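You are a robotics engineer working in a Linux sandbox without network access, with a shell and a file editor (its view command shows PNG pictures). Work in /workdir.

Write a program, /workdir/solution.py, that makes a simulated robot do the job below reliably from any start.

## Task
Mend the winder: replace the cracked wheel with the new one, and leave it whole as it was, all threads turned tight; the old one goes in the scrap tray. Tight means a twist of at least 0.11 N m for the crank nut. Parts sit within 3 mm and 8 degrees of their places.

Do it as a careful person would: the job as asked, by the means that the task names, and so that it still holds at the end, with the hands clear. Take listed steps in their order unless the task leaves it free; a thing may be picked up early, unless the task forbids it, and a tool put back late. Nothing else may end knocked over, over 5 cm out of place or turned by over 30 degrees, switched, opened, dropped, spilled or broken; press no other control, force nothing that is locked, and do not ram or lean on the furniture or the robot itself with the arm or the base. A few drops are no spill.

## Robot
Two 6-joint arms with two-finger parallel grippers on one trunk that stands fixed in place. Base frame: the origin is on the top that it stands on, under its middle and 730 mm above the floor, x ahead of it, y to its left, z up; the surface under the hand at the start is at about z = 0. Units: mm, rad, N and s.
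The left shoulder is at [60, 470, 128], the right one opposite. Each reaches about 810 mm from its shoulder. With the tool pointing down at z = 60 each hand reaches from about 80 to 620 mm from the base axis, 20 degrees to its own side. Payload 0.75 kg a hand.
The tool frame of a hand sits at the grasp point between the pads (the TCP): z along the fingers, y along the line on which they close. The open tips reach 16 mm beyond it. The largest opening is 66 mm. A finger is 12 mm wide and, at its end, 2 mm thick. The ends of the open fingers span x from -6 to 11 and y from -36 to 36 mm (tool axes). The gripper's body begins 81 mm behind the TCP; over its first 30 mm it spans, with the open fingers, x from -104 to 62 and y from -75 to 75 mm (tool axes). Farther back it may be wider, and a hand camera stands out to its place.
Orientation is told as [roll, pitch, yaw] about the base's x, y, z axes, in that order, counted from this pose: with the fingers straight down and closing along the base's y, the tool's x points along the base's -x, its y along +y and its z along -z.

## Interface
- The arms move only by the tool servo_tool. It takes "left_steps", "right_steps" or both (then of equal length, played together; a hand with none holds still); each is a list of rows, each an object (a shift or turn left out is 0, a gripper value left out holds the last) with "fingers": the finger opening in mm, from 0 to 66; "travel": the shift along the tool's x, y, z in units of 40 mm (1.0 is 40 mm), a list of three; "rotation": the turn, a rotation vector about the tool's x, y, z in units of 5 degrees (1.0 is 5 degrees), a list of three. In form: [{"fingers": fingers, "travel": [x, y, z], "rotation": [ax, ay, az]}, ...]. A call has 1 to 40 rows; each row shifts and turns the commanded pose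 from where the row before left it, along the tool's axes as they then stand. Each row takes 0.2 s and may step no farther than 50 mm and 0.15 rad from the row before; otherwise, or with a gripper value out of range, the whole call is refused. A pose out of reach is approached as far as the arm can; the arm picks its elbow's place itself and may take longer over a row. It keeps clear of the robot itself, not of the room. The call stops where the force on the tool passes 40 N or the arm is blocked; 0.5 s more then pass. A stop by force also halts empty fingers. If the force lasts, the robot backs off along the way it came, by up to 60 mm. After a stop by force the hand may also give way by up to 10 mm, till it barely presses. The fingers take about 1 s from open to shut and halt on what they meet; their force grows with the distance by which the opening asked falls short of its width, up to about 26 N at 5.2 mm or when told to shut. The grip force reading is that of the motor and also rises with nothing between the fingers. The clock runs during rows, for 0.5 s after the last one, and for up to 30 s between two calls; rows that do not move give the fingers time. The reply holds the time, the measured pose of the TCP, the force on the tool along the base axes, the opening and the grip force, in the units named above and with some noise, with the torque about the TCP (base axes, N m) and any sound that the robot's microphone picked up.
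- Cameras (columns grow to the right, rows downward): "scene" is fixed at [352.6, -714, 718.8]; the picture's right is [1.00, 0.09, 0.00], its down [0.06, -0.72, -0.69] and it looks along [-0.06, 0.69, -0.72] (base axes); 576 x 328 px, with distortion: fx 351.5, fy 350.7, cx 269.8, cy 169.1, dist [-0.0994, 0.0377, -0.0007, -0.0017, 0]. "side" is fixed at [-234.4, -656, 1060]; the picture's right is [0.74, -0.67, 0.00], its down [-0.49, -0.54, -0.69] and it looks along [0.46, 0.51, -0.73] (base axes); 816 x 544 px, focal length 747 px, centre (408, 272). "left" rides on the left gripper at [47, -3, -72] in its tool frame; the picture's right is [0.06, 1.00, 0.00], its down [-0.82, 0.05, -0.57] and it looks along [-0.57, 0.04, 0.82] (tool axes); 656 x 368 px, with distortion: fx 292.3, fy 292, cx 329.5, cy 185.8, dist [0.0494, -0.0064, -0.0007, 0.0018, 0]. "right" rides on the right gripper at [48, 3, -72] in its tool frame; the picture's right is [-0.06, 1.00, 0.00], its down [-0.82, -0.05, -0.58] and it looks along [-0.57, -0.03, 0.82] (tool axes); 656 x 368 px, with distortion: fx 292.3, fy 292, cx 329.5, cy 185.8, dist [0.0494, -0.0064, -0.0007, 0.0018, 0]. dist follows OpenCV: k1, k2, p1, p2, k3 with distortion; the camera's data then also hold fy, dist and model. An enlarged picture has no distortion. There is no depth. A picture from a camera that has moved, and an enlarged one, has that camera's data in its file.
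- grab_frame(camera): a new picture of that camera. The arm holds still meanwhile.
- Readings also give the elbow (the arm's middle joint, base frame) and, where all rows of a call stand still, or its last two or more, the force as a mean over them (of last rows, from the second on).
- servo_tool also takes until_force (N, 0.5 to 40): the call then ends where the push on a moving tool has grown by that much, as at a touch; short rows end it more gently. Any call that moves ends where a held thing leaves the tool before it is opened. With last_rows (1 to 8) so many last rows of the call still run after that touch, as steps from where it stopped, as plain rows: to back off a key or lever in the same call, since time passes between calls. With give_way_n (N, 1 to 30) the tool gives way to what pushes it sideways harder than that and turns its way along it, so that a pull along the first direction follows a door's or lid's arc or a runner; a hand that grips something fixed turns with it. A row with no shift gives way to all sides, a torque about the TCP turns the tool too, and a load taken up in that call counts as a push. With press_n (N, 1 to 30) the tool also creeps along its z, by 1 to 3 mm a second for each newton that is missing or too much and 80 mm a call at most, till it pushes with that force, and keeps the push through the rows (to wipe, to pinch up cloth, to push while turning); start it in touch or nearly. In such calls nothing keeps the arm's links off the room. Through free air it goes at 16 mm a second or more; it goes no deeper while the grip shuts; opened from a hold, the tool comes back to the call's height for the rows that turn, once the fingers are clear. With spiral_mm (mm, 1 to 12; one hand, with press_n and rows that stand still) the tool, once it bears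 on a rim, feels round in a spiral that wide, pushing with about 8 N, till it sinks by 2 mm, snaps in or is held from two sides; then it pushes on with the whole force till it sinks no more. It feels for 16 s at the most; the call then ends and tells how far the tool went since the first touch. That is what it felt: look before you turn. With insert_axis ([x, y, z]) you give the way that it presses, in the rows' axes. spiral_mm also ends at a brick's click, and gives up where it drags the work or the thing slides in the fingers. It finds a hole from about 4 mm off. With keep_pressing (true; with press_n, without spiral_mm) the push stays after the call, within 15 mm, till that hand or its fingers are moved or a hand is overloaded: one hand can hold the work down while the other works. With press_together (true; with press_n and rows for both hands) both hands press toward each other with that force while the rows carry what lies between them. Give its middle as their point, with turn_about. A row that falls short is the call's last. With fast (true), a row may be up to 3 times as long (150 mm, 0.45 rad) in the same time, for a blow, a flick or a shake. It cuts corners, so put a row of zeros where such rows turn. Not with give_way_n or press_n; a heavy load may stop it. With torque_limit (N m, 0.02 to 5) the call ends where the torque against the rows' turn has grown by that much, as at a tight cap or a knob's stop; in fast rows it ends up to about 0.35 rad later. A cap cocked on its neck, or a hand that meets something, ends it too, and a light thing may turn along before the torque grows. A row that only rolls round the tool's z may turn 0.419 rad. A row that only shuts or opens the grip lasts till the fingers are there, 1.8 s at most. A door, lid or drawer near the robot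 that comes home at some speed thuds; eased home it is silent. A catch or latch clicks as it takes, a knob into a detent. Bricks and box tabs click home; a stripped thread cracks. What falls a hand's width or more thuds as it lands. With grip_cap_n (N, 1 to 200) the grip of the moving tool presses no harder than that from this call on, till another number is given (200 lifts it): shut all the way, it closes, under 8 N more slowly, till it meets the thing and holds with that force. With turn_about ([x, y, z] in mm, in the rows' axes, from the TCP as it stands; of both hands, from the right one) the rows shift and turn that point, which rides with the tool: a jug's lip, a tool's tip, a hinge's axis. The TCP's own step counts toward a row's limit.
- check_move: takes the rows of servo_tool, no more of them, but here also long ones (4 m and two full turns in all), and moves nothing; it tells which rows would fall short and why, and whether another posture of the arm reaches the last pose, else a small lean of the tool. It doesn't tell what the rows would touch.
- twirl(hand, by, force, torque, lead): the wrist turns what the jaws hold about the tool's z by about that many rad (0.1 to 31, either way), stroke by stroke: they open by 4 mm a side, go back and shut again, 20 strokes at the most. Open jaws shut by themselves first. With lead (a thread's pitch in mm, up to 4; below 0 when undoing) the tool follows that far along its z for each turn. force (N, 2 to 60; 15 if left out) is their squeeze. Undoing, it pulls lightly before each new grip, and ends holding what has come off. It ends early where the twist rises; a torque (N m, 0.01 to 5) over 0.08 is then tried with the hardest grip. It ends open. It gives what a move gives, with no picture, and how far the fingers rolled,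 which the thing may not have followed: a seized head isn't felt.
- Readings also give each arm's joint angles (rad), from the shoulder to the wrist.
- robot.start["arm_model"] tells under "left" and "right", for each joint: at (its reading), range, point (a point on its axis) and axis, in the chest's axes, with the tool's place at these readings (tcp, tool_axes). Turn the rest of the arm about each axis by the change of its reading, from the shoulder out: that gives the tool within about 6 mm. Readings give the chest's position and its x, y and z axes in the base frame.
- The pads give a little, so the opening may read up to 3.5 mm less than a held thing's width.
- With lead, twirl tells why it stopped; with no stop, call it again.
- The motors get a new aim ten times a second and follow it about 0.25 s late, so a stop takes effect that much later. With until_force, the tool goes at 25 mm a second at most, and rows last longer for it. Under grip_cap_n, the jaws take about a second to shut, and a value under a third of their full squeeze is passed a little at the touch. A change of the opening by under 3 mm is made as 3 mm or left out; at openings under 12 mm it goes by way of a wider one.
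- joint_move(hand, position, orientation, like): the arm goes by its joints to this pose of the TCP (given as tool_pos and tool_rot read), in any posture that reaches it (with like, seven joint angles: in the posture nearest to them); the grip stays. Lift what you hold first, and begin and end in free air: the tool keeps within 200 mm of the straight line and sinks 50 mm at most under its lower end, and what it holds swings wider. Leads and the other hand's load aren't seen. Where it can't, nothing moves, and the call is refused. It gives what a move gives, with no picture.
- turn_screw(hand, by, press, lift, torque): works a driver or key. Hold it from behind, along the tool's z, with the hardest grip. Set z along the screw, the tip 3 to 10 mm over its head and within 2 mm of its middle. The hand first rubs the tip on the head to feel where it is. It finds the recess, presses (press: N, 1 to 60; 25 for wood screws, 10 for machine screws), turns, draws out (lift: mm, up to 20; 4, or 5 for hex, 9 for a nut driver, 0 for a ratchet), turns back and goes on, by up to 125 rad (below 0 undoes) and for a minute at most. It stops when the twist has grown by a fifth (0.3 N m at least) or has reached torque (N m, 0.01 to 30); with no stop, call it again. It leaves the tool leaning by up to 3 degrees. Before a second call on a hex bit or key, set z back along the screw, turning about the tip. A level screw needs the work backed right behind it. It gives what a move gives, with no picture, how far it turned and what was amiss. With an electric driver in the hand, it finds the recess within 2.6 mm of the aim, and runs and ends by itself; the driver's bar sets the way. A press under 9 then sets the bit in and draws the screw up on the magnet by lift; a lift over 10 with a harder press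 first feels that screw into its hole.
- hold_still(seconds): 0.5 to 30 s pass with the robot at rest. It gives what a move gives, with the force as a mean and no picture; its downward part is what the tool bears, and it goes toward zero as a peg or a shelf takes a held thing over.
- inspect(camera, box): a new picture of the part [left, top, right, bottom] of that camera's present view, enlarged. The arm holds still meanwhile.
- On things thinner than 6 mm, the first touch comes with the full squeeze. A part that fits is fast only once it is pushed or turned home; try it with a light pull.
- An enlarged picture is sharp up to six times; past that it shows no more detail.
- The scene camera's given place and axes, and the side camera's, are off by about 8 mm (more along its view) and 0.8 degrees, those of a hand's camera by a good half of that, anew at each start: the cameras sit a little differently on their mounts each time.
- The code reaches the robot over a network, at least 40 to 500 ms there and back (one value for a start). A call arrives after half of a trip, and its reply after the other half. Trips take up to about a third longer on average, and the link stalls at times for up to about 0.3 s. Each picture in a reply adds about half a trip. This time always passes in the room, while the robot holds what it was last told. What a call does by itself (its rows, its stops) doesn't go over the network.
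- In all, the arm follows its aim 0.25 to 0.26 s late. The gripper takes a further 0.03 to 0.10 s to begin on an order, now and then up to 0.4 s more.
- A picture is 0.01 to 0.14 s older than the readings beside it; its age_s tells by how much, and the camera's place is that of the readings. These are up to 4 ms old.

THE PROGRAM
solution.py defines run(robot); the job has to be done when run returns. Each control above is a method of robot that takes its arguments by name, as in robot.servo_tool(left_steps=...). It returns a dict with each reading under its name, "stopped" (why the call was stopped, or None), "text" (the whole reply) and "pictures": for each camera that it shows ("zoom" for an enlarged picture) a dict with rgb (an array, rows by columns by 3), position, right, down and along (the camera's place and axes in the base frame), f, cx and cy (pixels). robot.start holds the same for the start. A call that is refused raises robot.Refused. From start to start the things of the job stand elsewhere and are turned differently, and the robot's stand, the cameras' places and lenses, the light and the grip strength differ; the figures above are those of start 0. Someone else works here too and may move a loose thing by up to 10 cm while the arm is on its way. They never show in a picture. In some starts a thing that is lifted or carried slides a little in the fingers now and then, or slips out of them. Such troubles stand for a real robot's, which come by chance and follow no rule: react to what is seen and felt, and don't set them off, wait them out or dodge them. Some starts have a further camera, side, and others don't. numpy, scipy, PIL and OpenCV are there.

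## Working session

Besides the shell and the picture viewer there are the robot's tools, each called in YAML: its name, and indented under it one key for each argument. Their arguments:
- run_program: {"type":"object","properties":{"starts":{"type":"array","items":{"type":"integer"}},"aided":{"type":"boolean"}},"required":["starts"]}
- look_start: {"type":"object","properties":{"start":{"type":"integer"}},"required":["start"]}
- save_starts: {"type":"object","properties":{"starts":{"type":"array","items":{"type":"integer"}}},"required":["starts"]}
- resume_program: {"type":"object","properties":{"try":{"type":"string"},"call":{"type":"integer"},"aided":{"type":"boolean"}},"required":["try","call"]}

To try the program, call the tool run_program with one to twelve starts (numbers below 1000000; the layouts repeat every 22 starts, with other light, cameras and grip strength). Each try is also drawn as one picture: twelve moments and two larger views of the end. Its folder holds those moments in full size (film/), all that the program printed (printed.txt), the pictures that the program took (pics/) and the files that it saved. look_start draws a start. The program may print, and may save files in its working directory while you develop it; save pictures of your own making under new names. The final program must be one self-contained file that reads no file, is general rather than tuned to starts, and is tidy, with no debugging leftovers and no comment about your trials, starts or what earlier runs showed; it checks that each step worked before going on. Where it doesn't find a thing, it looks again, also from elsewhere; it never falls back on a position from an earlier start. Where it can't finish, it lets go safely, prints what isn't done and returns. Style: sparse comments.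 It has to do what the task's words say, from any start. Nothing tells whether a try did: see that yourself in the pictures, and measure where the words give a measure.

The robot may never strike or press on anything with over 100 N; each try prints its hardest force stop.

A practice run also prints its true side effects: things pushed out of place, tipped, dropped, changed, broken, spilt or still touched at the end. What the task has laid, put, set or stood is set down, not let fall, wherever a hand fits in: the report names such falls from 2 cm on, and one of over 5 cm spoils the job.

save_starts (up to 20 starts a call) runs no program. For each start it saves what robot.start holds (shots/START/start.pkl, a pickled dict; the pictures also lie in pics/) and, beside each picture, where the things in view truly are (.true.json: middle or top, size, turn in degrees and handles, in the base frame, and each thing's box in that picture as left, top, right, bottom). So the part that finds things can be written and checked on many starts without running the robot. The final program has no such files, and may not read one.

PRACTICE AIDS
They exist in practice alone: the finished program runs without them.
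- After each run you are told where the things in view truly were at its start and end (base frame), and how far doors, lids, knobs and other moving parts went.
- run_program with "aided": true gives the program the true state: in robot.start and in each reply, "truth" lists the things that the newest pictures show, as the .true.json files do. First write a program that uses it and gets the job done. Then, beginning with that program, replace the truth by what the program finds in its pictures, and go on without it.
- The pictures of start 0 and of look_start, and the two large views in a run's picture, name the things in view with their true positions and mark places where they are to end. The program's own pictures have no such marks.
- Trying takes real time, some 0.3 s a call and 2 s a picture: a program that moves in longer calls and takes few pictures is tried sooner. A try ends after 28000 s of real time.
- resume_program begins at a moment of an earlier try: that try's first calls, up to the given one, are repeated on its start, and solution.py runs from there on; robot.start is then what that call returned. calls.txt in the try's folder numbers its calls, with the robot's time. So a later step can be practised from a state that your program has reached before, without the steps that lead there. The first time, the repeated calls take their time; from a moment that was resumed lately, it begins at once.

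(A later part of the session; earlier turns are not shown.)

View /workdir/pics/s_scene.png

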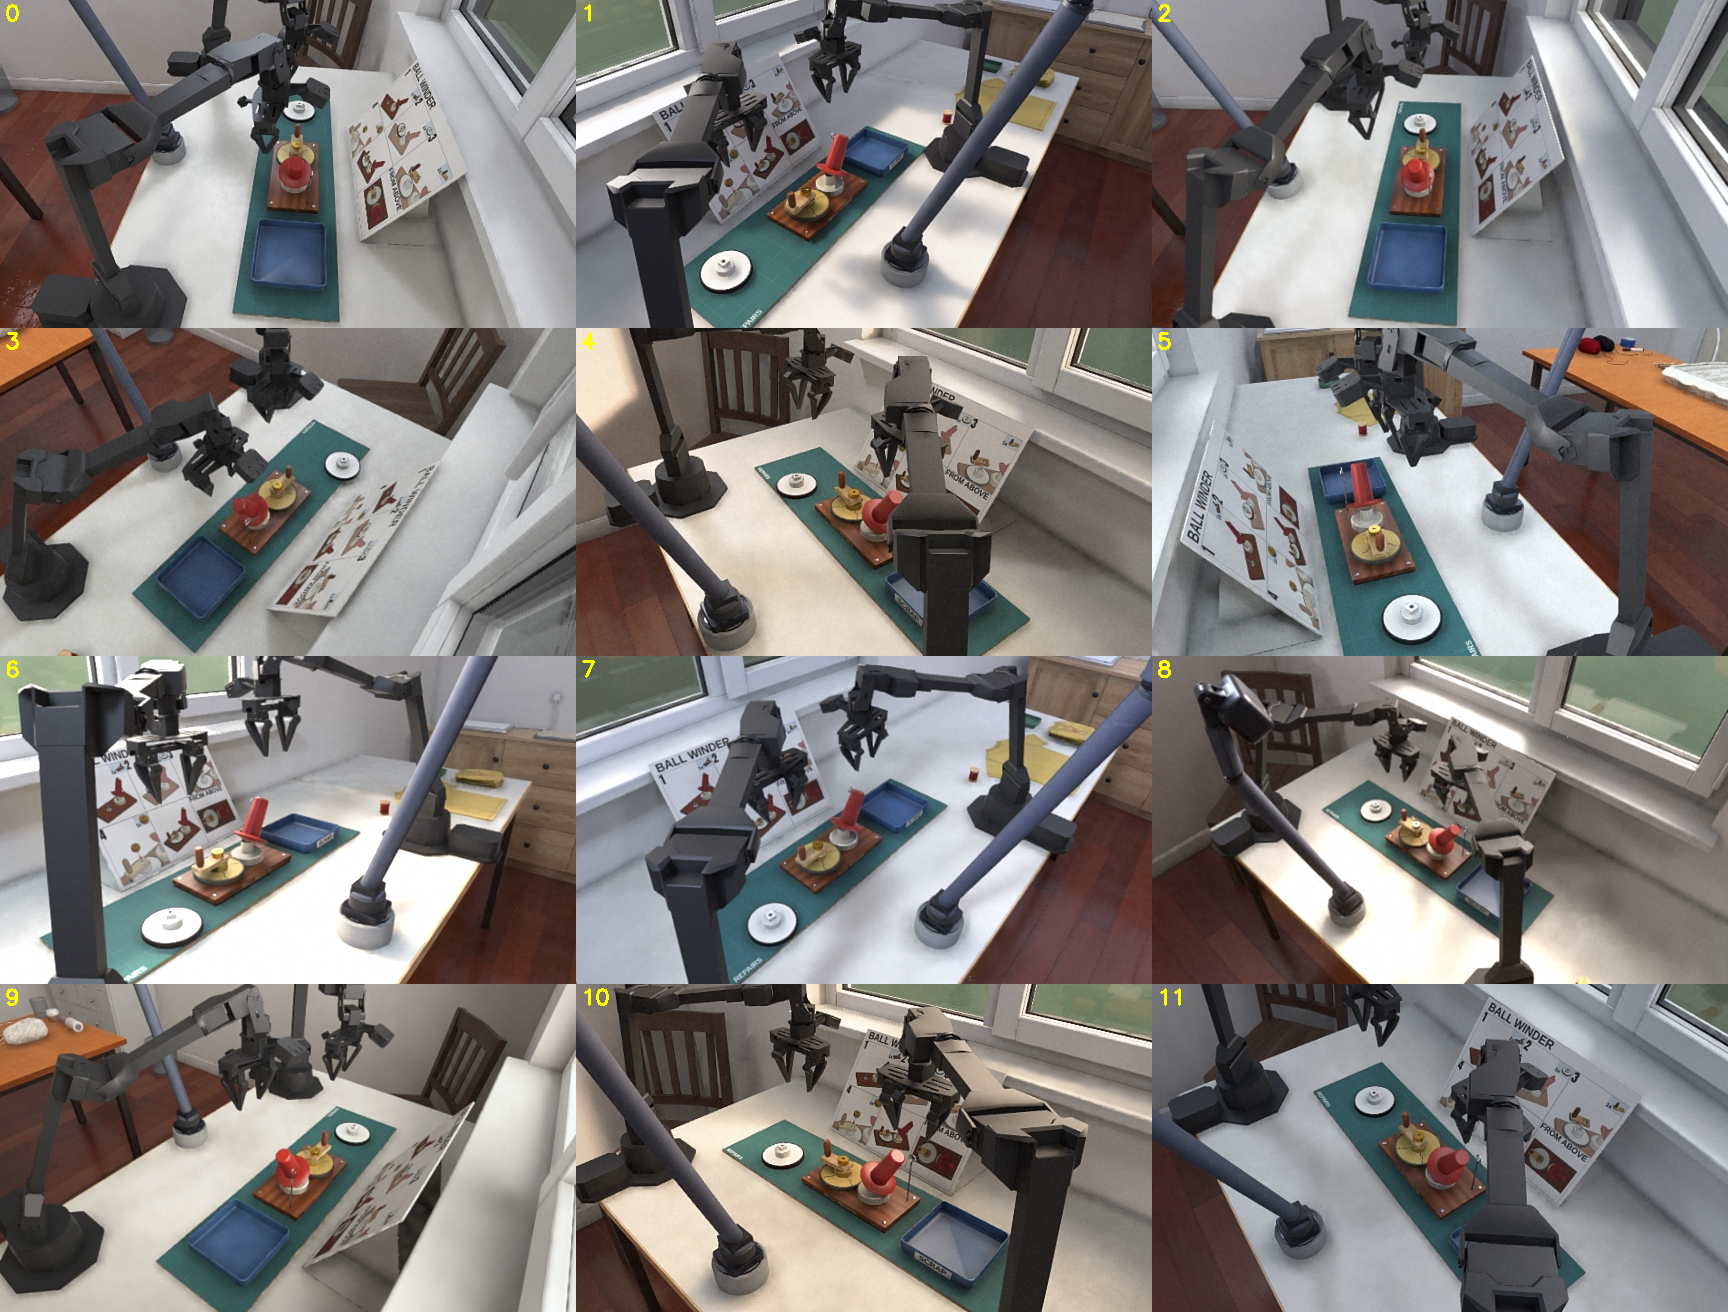

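View /workdir/pics/s_left.png

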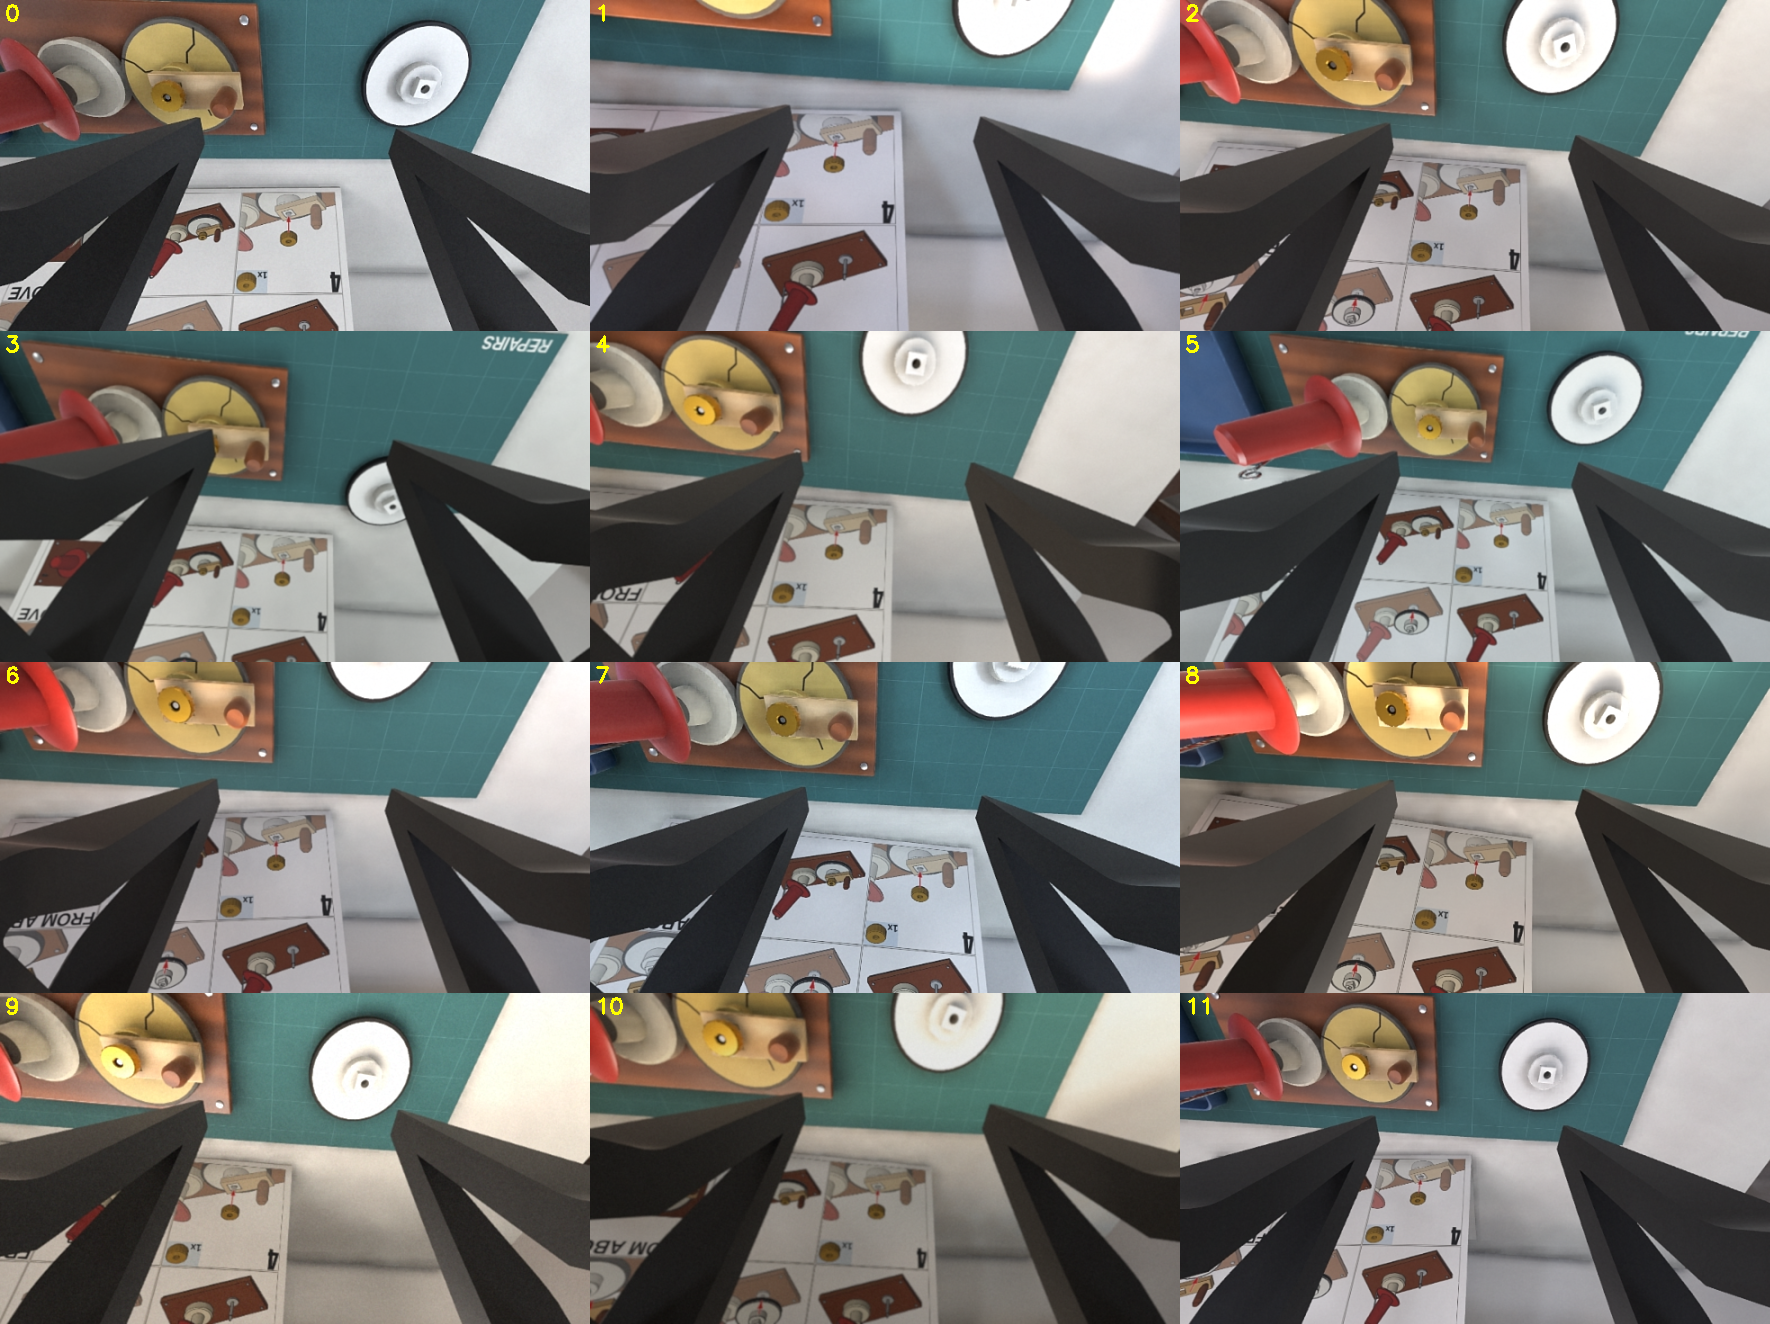

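```bash
cd /workdir; cat > solution.py <<'E'
import numpy as np, cv2, pickle
from scipy.spatial.transform import Rotation as Rot
R0=np.diag([-1.,1,-1])
def rotm(rpy): return Rot.from_euler('xyz',rpy).as_matrix()@R0
def run(robot):
    st=robot.start
    print([a for a in dir(robot) if not a.startswith('_')])
    print(st.get('truth'))
    def show(r,h='left'):
        print(r['clock'],r[h+'_tool_pos'],r[h+'_tool_rot'],r[h+'_force'],r[h+'_torque'],r[h+'_finger_gap'],r['stopped'],list(r.get('pictures',{})))
    def go(r,h,p,R,fingers=None):
        p0=np.array(r[h+'_tool_pos']);Rc=rotm(r[h+'_tool_rot'])
        rv=Rot.from_matrix(Rc.T@R).as_rotvec()
        n=int(max(np.linalg.norm(p-p0)/25,np.linalg.norm(rv)/0.1,1))+1
        rows=[]
        for i in range(n):
            d=Rc.T@(p-p0)/n
            rows.append({'travel':(d/40).tolist(),'rotation':(np.degrees(rv/n)/5).tolist()})
            Rc=Rc@Rot.from_rotvec(rv/n).as_matrix()
        r=robot.servo_tool(**{h+'_steps':rows})
        print('want',p); show(r,h)
        return r
    r=go(st,'right',np.array([300,-330,260.]),R0)
    print(r['text'])
    r=go(r,'left',np.array([330,-30,330.]),rotm([0,-0.6,0]))
    p=robot.inspect(camera='left',box=[0,0,656,368])
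    print(p['text'])
    p=robot.inspect(camera='side',box=[410,80,670,350])
    r=go(r,'left',np.array([372,-10,200.]),rotm([0,0,0]))
    p=robot.inspect(camera='left',box=[228,0,428,150])
    print({k:v for k,v in p['pictures']['zoom'].items() if k!='rgb'},p['pictures']['zoom']['rgb'].shape)
    r=go(r,'left',np.array([372,-10,130.]),rotm([0,0,0]))
    p=robot.inspect(camera='left',box=[178,0,478,200])
    for i in range(3):
        r=robot.servo_tool(left_steps=[{}]*2); show(r)
    for i in range(4):
        r=robot.servo_tool(left_steps=[{'travel':[0.05,0,0]}]); show(r)
    for i in range(4):
        r=robot.servo_tool(left_steps=[{'travel':[-0.05,0,0]}]); show(r)
    r=go(r,'left',np.array([372,-10,200.]),rotm([0,0,0]))
    r=go(r,'left',np.array([375,227,120.]),rotm([0,0,0]))
    p=robot.inspect(camera='left',box=[178,0,478,200])
    r=go(r,'left',np.array([375,227,70.]),rotm([0,0,0]))
    p=robot.inspect(camera='left',box=[178,0,478,200])
    r=go(r,'left',np.array([290,0,110.]),rotm([0,-0.7,0]))
    p=robot.inspect(camera='left',box=[100,0,556,250])
E
```

```text
(no output)
```

run_program:
  starts: [0]
  aided: true

```text
start 0: the program ran to its end; ended at 26 s after 26 calls; force stops 0; side effects: bw base was pushed out of place; picture: runs/003_start0/film.png
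truly, at the start (base frame, mm): new wheel middle [375.0, 227.0, 27.0], turned 173.0 degrees; crank middle [372.0, 12.0, 84.0], turned 90.0 degrees; crank nut middle [372.0, -10.0, 76.0], turned -90.0 degrees; cracked wheel middle [372.0, -10.0, 49.0], turned -90.0 degrees; scrap tray top [372.0, -310.0, 12.0], turned -90.0 degrees; winder base middle [372.0, -60.0, 87.0], turned -90.0 degrees; parts board middle [372.0, -60.0, 4.0], turned -90.0 degrees; scrap tray middle [372.0, -310.0, 23.0], turned -90.0 degrees; winder leaflet middle [632.0, -41.0, 133.0], turned -89.0 degrees
truly, at the end (base frame, mm): new wheel middle [375.0, 227.0, 27.0], turned 173.0 degrees; crank middle [374.0, 98.0, 84.0], turned 78.0 degrees; crank nut middle [369.0, 75.0, 76.0], turned -90.0 degrees; cracked wheel middle [369.0, 75.0, 49.0], turned -102.0 degrees; scrap tray top [372.0, -310.0, 12.0], turned -90.0 degrees; winder base middle [369.0, 25.0, 87.0], turned -90.0 degrees; parts board middle [372.0, -60.0, 4.0], turned -90.0 degrees; scrap tray middle [372.0, -310.0, 23.0], turned -90.0 degrees; winder leaflet middle [632.0, -41.0, 133.0], turned -89.0 degrees; thread reel middle [277.0, -640.0, 21.0], turned -90.0 degrees
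rce: 0.0
right_joint angles: [0.52, -0.255, 0.0, 1.733, 0.005, 1.667, 0.524]
right_elbow: [44.0, -478.9, 432.9]
right joints allow a turn about the tool's z of: [2.443, -3.491]
chest position: [-0.1, -0.1, 128.0]
chest axes: [[1.0, 0.0, 0.0], [0.0, 1.0, 0.0], [0.0, 0.0, 1.0]]
want [330. -30. 330.]
3.7 [331.0, 23.0, 294.3] [0.005, -0.354, 0.002] [-0.1, 2.9, -0.2] [-0.02, 0.04, -0.01] 66.0 None []
1.03 times; it has an f, cx and cy of its own
want [372. -10. 200.]
5.2 [332.0, 19.7, 284.8] [0.011, -0.328, -0.005] [-1.2, 1.2, -0.4] [-0.01, -0.02, 0.05] 66.0 None []
{'position': array([263.4,  15.5, 336.7]), 'right': array([-0.0546,  0.9985, -0.01  ]), 'down': array([0.5885, 0.0403, 0.8075]), 'along': array([ 0.8067,  0.0383, -0.5897]), 'f': 742.2, 'cx': 332.1, 'cy': 463.1, 'age_s': 0.105} (373, 656, 3)
want [372. -10. 130.]
7.5 [370.5, -8.5, 128.6] [0.0, 0.0, 0.002] [-2.7, 3.4, -1.6] [-0.01, -0.03, 0.06] 66.0 None []
8.8 [370.8, -9.0, 128.8] [-0.003, 0.0, 0.002] [-0.9, 1.0, -0.2] [0.04, -0.01, 0.04] 66.0 None []
9.9 [370.9, -9.0, 128.7] [-0.003, 0.0, 0.002] [-1.0, 1.9, 0.4] [0.07, 0.01, 0.02] 66.0 None []
11.0 [370.9, -9.0, 128.7] [-0.003, 0.0, 0.002] [-1.2, 1.2, -0.9] [0.04, -0.01, 0.04] 66.0 None []
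11.8 [370.9, -9.0, 128.6] [-0.003, 0.0, 0.002] [-1.8, 1.7, 1.0] [0.06, -0.01, 0.01] 66.0 None []
12.7 [371.3, -9.6, 126.6] [-0.003, 0.0, 0.002] [1.8, -3.5, 0.7] [0.05, -0.02, -0.01] 66.0 None []
13.7 [369.8, -8.4, 115.9] [0.012, 0.014, 0.002] [0.7, -1.3, -1.4] [-0.01, -0.05, -0.03] 66.0 None []
14.7 [369.4, -8.1, 115.6] [0.014, 0.016, 0.002] [0.0, 0.1, -1.2] [-0.01, -0.05, -0.03] 66.0 None []
15.6 [369.8, -8.7, 121.3] [0.007, 0.011, 0.002] [-1.1, 3.5, -2.3] [-0.05, -0.04, -0.02] 66.0 None []
16.4 [370.4, -9.2, 128.2] [-0.002, 0.003, 0.002] [-2.8, 3.7, -0.3] [0.0, -0.03, 0.02] 66.0 None []
17.3 [370.5, -9.8, 127.3] [-0.003, 0.003, 0.002] [-0.9, 2.5, -1.1] [-0.01, -0.03, -0.01] 66.0 None []
18.2 [370.8, -10.1, 127.2] [-0.006, 0.004, 0.002] [0.5, 0.1, 0.7] [0.02, -0.02, -0.01] 66.0 None []
want [372. -10. 200.]
19.1 [370.2, -9.0, 130.0] [-0.004, 0.004, 0.002] [-2.8, 3.5, 0.0] [-0.02, -0.05, 0.03] 66.0 None []
want [375. 227. 120.]
21.8 [376.4, 225.4, 116.6] [-0.005, 0.014, 0.0] [3.4, -2.3, 0.3] [-0.01, 0.01, 0.05] 66.0 None []
want [375. 227.  70.]
23.1 [377.4, 227.6, 79.6] [-0.014, -0.018, -0.003] [1.4, -0.7, 0.9] [0.0, 0.06, -0.01] 66.0 None []
want [290.   0. 110.]
26.1 [291.4, 15.3, 99.8] [0.024, -0.665, -0.018] [-1.4, 3.2, -0.2] [0.0, 0.05, -0.02] 66.0 None []
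```

```bash
cd /workdir; ls runs/003_start0 runs/003_start0/*/; cat runs/003_start0/printed.txt | cut -c1-600 | head -40; cat runs/003_start0/calls.txt | cut -c1-300
```

```text
runs/003_start0:
calls.txt
film
film.png
pics
printed.txt
solution.py

runs/003_start0/film/:
00_0s.png
01_0s.png
02_5s.png
03_5s.png
04_11s.png
05_11s.png
06_16s.png
07_16s.png
08_22s.png
09_22s.png
10_26s.png
11_26s.png

runs/003_start0/pics/:
000_left.json
000_left.png
000_right.json
000_right.png
000_scene.json
000_scene.png
000_side.json
000_side.png
003_zoom.json
003_zoom.png
004_zoom.json
004_zoom.png
007_zoom.json
007_zoom.png
009_zoom.json
009_zoom.png
026_zoom.json
026_zoom.png
028_zoom.json
028_zoom.png
030_zoom.json
030_zoom.png
['Refused', 'start']
[{'name': 'new wheel', 'centre': [375.0, 227.0, 27.0], 'size': [110.0, 110.0, 38.0], 'yaw': 173.0, 'tilt': 0, 'foot_top_z': [8.0, 46.0]}, {'name': 'crank', 'centre': [372.0, 12.0, 84.0], 'size': [77.0, 32.0, 52.0], 'yaw': 90.0, 'tilt': 3, 'foot_top_z': [56.0, 112.0]}, {'name': 'crank nut', 'centre': [372.0, -10.0, 76.0], 'size': [26.0, 26.0, 14.0], 'yaw': -90.0, 'tilt': 0, 'foot_top_z': [69.0, 83.0]}, {'name': 'cracked wheel', 'centre': [372.0, -10.0, 49.0], 'size': [110.0, 110.0, 38.0], 'yaw': -90.0, 'tilt': 0, 'foot_top_z': [30.0, 68.0]}, {'name': 'scrap tray', 'top': [372.0, -310.0, 12.0], 
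want [ 300. -330.  260.]
2.0 [302.5, -329.9, 261.7] [0.004, 0.005, -0.003] [2.3, 1.1, 1.3] [0.01, -0.05, -0.07] 66.0 None []
clock: 2.0
left_tool_pos: [337.8, 103.3, 237.3]
left_tool_rot: [0.021, 0.012, -0.005]
left_force: [0.5, 1.1, -0.6]
left_torque: [-0.05, -0.04, -0.02]
left_finger_gap: 66.0
left_grasp_force: 0.1
left_joint angles: [0.923, 0.393, 0.0, 0.997, -0.002, 1.777, 0.916]
left_elbow: [161.9, 335.1, 383.1]
right_tool_pos: [302.5, -329.9, 261.7]
right_tool_rot: [0.004, 0.005, -0.003]
right_force: [2.3, 1.1, 1.3]
right_torque: [0.01, -0.05, -0.07]
right_finger_gap: 66.0
right_grasp_force: 0.0
right_joint angles: [0.52, -0.255, 0.0, 1.733, 0.005, 1.667, 0.524]
right_elbow: [44.0, -478.9, 432.9]
right joints allow a turn about the tool's z of: [2.443, -3.491]
chest position: [-0.1, -0.1, 128.0]
chest axes: [[1.0, 0.0, 0.0], [0.0, 1.0, 0.0], [0.0, 0.0, 1.0]]
want [330. -30. 330.]
3.7 [331.0, 23.0, 294.3] [0.005, -0.354, 0.002] [-0.1, 2.9, -0.2] [-0.02, 0.04, -0.01] 66.0 None []
1.03 times; it has an f, cx and cy of its own
want [372. -10. 200.]
5.2 [332.0, 19.7, 284.8] [0.011, -0.328, -0.005] [-1.2, 1.2, -0.4] [-0.01, -0.02, 0.05] 66.0 None []
{'position': array([263.4,  15.5, 336.7]), 'right': array([-0.0546,  0.9985, -0.01  ]), 'down': array([0.5885, 0.0403, 0.8075]), 'along': array([ 0.8067,  0.0383, -0.5897]), 'f': 742.2, 'cx': 332.1, 'cy': 463.1, 'age_s': 0.105} (373, 656, 3)
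want [372. -10. 130.]
7.5 [370.5, -8.5, 128.6] [0.0, 0.0, 0.002] [-2.7, 3.4, -1.6] [-0.01, -0.03, 0.06] 66.0 None []
8.8 [370.8, -9.0, 128.8] [-0.003, 0.0, 0.002] [-0.9, 1.0, -0.2] [0.04, -0.01, 0.04] 66.0 None []
9.9 [370.9, -9.0, 128.7] [-0.003, 0.0, 0.002] [-1.0, 1.9, 0.4] [0.07, 0.01, 0.02] 66.0 None []
11.0 [370.9, -9.0, 128.7] [-0.003, 0.0, 0.002] [-1.2, 1.2, -0.9] [0.04, -0.01, 0.04] 66.0 None []
11.8 [370.9, -9.0, 128.6] [-0.003, 0.0, 0.002] [-1.8, 1.7, 1.0] [0.06, -0.01, 0.01] 66.0 None []
12.7 [371.3, -9.6, 126.6] [-0.003, 0.0, 0.002] [1.8, -3.5, 0.7] [0.05, -0.02, -0.01] 66.0 None []
13.7 [369.8, -8.4, 115.9] [0.012, 0.014, 0.002] [0.7, -1.3, -1.4] [-0.01, -0.05, -0.03] 66.0 None []
14.7 [369.4, -8.1, 115.6] [0.014, 0.016, 0.002] [0.0, 0.1, -1.2] [-0.01, -0.05, -0.03] 66.0 None []
15.6 [369.8, -8.7, 121.3] [0.007, 0.011, 0.002] [-1.1, 3.5, -2.3] [-0.05, -0.04, -0.02] 66.0 None []
1 2.0 s servo_tool
2 3.7 s servo_tool
3 3.9 s inspect
4 4.2 s inspect
5 5.2 s servo_tool
6 5.3 s inspect
7 7.5 s servo_tool
8 7.7 s inspect
9 8.8 s servo_tool
10 9.9 s servo_tool
11 11.0 s servo_tool
12 11.8 s servo_tool
13 12.7 s servo_tool
14 13.7 s servo_tool
15 14.7 s servo_tool
16 15.6 s servo_tool
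17 16.4 s servo_tool
18 17.3 s servo_tool
19 18.2 s servo_tool
20 19.1 s servo_tool
21 21.8 s servo_tool
22 22.0 s inspect
23 23.1 s servo_tool
24 23.3 s inspect
25 26.1 s servo_tool
26 26.3 s inspect
```

View /workdir/runs/003_start0/film.png

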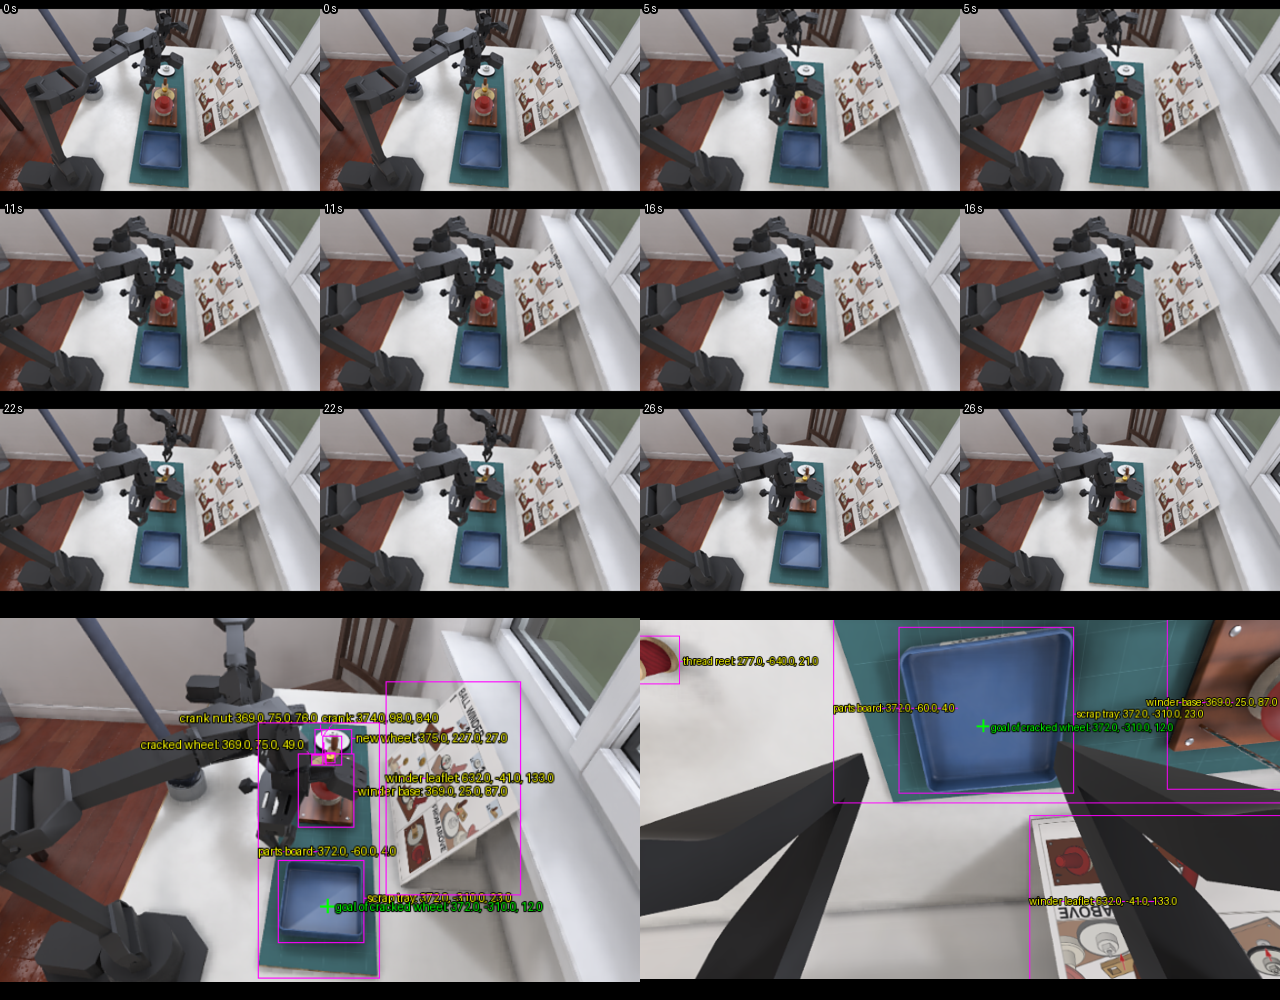

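```bash
cd /workdir; cat > sheet.py <<'E'
import sys,cv2,numpy as np,glob,os
def sheet(files,out,cols=2,w=656):
    ims=[]
    for f in files:
        i=cv2.imread(f); s=w/i.shape[1]; i=cv2.resize(i,None,fx=s,fy=s,interpolation=cv2.INTER_AREA if s<1 else cv2.INTER_CUBIC)
        cv2.putText(i,'/'.join(f.split('/')[-3:]).replace('/pics','')[-30:],(5,15),0,0.5,(0,255,255),1); ims.append(i)
    rows=[]
    for k in range(0,len(ims),cols):
        r=ims[k:k+cols]; h=max(i.shape[0] for i in r)
        r=[cv2.copyMakeBorder(i,0,h-i.shape[0],0,w-i.shape[1],0) for i in r]
        while len(r)<cols: r.append(np.zeros_like(r[0]))
        rows.append(np.hstack(r))
    cv2.imwrite(out,np.vstack(rows))
if __name__=='__main__':
    sheet(sys.argv[4:],sys.argv[1],int(sys.argv[2]),int(sys.argv[3]))
E
python3 sheet.py pics/a.png 2 800 runs/003_start0/pics/*zoom.png
```

```text
(no output)
```

View /workdir/pics/a.png

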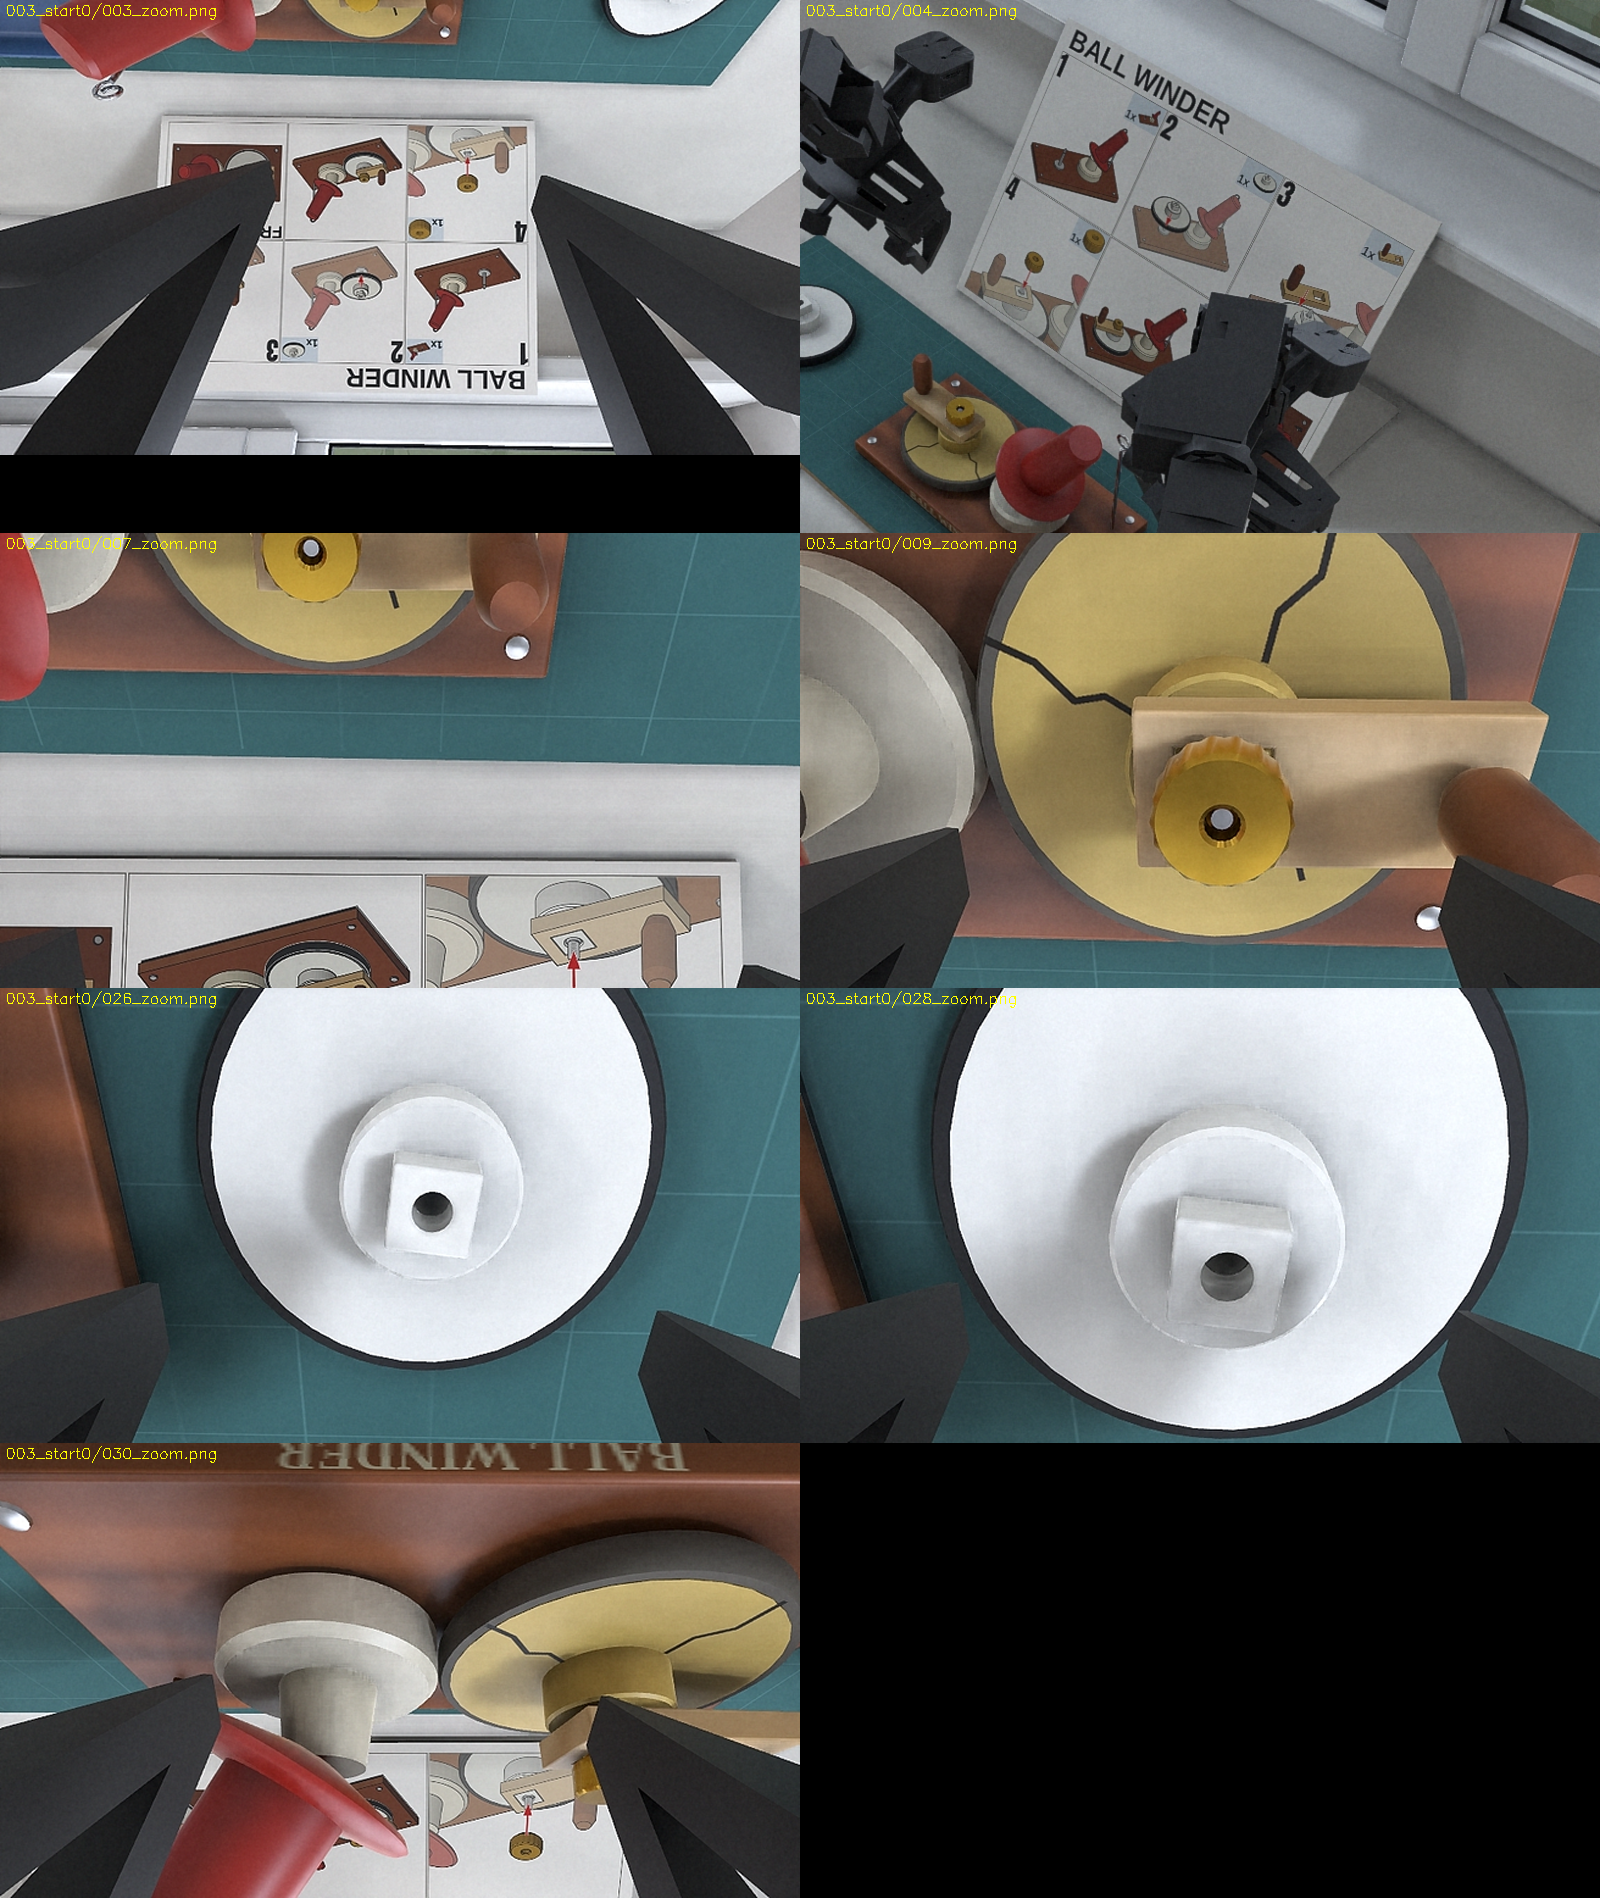

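```bash
cd /workdir; cat > solution.py <<'E'
import numpy as np, cv2, pickle
from scipy.spatial.transform import Rotation as Rot
R0=np.diag([-1.,1,-1])
def rotm(rpy): return Rot.from_euler('xyz',rpy).as_matrix()@R0
def run(robot):
    st=robot.start
    def show(r,h='left'):
        print(r['clock'],r[h+'_tool_pos'],r[h+'_tool_rot'],r[h+'_force'],r[h+'_torque'],r[h+'_finger_gap'],r['stopped'],r[h+'_joint angles'])
        for l in r['text'].split('\n'):
            if not l.startswith(('left_','right_','chest','clock')): print('    >',l)
    def go(r,h,p,R,fingers=None,step=25):
        p0=np.array(r[h+'_tool_pos']);Rc=rotm(r[h+'_tool_rot'])
        rv=Rot.from_matrix(Rc.T@R).as_rotvec()
        n=int(max(np.linalg.norm(p-p0)/step,np.linalg.norm(rv)/0.1,1))+1
        rows=[]
        for i in range(n):
            d=Rc.T@(p-p0)/n
            rows.append({'travel':(d/40).tolist(),'rotation':(np.degrees(rv/n)/5).tolist()})
            Rc=Rc@Rot.from_rotvec(rv/n).as_matrix()
        r=robot.servo_tool(**{h+'_steps':rows})
        print('want',p,n); show(r,h)
        return r
    r=go(st,'right',np.array([300,-330,260.]),R0)
    print(list(r))
    r=go(r,'left',np.array([330,-30,330.]),rotm([0,-0.6,0]))
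    r=robot.hold_still(seconds=1); show(r)
    r=go(r,'left',np.array([372,-10,200.]),rotm([0,0,0]))
    r=robot.hold_still(seconds=1); show(r)
    r=go(r,'left',np.array([250,150,130.]),rotm([0,0,0]))
    r=robot.hold_still(seconds=1); show(r)
    for ax in range(3):
      for s in (1,-1):
        print('axis',ax,s)
        for i in range(5):
            t=[0,0,0];t[ax]=0.05*s
            r=robot.servo_tool(left_steps=[{'travel':t}]); show(r)
    r=go(r,'left',np.array([250,150,200.]),rotm([0,0,0]))
    r=robot.hold_still(seconds=1); show(r)
    r=go(r,'left',np.array([250,150,130.]),rotm([0,0,0]))
    r=robot.hold_still(seconds=1); show(r)
    r=go(r,'left',np.array([250,150,200.]),rotm([0,0,0]),step=8)
    r=robot.hold_still(seconds=1); show(r)
E
```

```text
(no output)
```

run_program:
  starts: [0]
  aided: true

```text
start 0: the program ran to its end; ended at 49 s after 43 calls; force stops 0; side effects: none; picture: runs/004_start0/film.png
truly, at the start (base frame, mm): new wheel middle [375.0, 227.0, 27.0], turned 173.0 degrees; crank middle [372.0, 12.0, 84.0], turned 90.0 degrees; crank nut middle [372.0, -10.0, 76.0], turned -90.0 degrees; cracked wheel middle [372.0, -10.0, 49.0], turned -90.0 degrees; scrap tray top [372.0, -310.0, 12.0], turned -90.0 degrees; winder base middle [372.0, -60.0, 87.0], turned -90.0 degrees; parts board middle [372.0, -60.0, 4.0], turned -90.0 degrees; scrap tray middle [372.0, -310.0, 23.0], turned -90.0 degrees; winder leaflet middle [632.0, -41.0, 133.0], turned -89.0 degrees
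truly, at the end (base frame, mm): new wheel middle [375.0, 227.0, 27.0], turned 173.0 degrees; crank middle [372.0, 12.0, 84.0], turned 90.0 degrees; crank nut middle [372.0, -10.0, 76.0], turned -90.0 degrees; cracked wheel middle [372.0, -10.0, 49.0], turned -90.0 degrees; scrap tray top [372.0, -310.0, 12.0], turned -90.0 degrees; scrap tray middle [372.0, -310.0, 23.0], turned -90.0 degrees; winder base middle [372.0, -60.0, 87.0], turned -90.0 degrees; parts board middle [372.0, -60.0, 4.0], turned -90.0 degrees; thread reel middle [277.0, -640.0, 21.0], turned -90.0 degrees; winder leaflet middle [632.0, -41.0, 133.0], turned -89.0 degrees
]
    > left joints allow a turn about the tool's z of: [4.014, -1.92]
34.7 [254.5, 151.0, 126.3] [-0.016, -0.004, 0.0] [0.8, 0.2, 1.9] [0.07, 0.03, -0.04] 66.0 None [1.021, 0.089, 0.0, 1.806, 0.007, 1.23, 1.018]
    > left joints allow a turn about the tool's z of: [4.014, -1.92]
axis 2 -1
35.6 [254.2, 151.5, 126.0] [-0.014, -0.002, 0.0] [1.4, 0.0, 1.2] [-0.04, -0.02, -0.05] 66.0 None [1.021, 0.089, 0.0, 1.806, 0.007, 1.232, 1.018]
    > left joints allow a turn about the tool's z of: [4.014, -1.92]
36.5 [253.2, 152.4, 125.9] [-0.009, 0.0, 0.0] [1.1, 0.0, -0.8] [-0.04, -0.02, -0.04] 66.0 None [1.021, 0.089, 0.0, 1.806, 0.007, 1.239, 1.019]
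    > left joints allow a turn about the tool's z of: [4.014, -1.92]
37.4 [252.3, 153.4, 125.8] [-0.003, 0.004, 0.0] [-0.9, 0.8, -1.5] [-0.01, -0.02, -0.05] 66.0 None [1.021, 0.089, 0.0, 1.806, 0.007, 1.244, 1.019]
    > left joints allow a turn about the tool's z of: [4.014, -1.92]
38.3 [251.4, 154.5, 125.8] [0.002, 0.007, 0.0] [0.1, 1.0, -2.4] [-0.03, -0.05, 0.0] 66.0 None [1.021, 0.089, 0.0, 1.806, 0.007, 1.251, 1.019]
    > left joints allow a turn about the tool's z of: [4.014, -1.92]
39.2 [251.2, 154.9, 126.7] [0.005, 0.011, 0.0] [-0.7, 0.8, -1.2] [0.01, -0.04, -0.04] 66.0 None [1.023, 0.089, 0.0, 1.805, 0.007, 1.258, 1.019]
    > left joints allow a turn about the tool's z of: [4.014, -1.92]
want [250. 150. 200.] 3
40.5 [250.7, 150.2, 195.6] [0.004, 0.005, 0.005] [0.4, 0.2, -1.8] [-0.01, 0.03, -0.01] 66.0 None [1.031, 0.052, 0.0, 1.616, 0.003, 1.48, 1.035]
    > left joints allow a turn about the tool's z of: [4.014, -1.92]
42.1 [250.7, 150.0, 197.0] [0.004, 0.005, 0.005] [1.2, -0.1, -2.3] [-0.05, 0.0, -0.03] 66.0 None [1.031, 0.051, 0.0, 1.613, 0.003, 1.484, 1.035]
want [250. 150. 130.] 3
43.4 [251.8, 147.2, 142.6] [-0.026, -0.014, 0.003] [0.5, -0.4, 1.9] [0.0, 0.04, 0.0] 66.0 None [1.033, 0.072, 0.0, 1.773, 0.002, 1.271, 1.035]
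    > left joints allow a turn about the tool's z of: [4.014, -1.92]
45.1 [251.8, 147.6, 141.6] [-0.026, -0.014, 0.003] [0.4, -0.4, 1.3] [0.02, 0.04, 0.0] 66.0 None [1.033, 0.072, 0.0, 1.775, 0.002, 1.267, 1.035]
want [250. 150. 200.] 8
47.3 [248.4, 151.9, 187.7] [0.028, 0.01, 0.002] [0.1, 0.9, -2.1] [-0.03, -0.02, 0.02] 66.0 None [1.038, 0.063, 0.0, 1.63, -0.003, 1.48, 1.038]
    > left joints allow a turn about the tool's z of: [4.014, -1.92]
49.0 [248.5, 151.9, 188.4] [0.028, 0.01, 0.0] [-0.5, -0.4, -1.7] [-0.04, -0.02, 0.07] 66.0 None [1.038, 0.061, 0.0, 1.628, -0.003, 1.482, 1.038]
```

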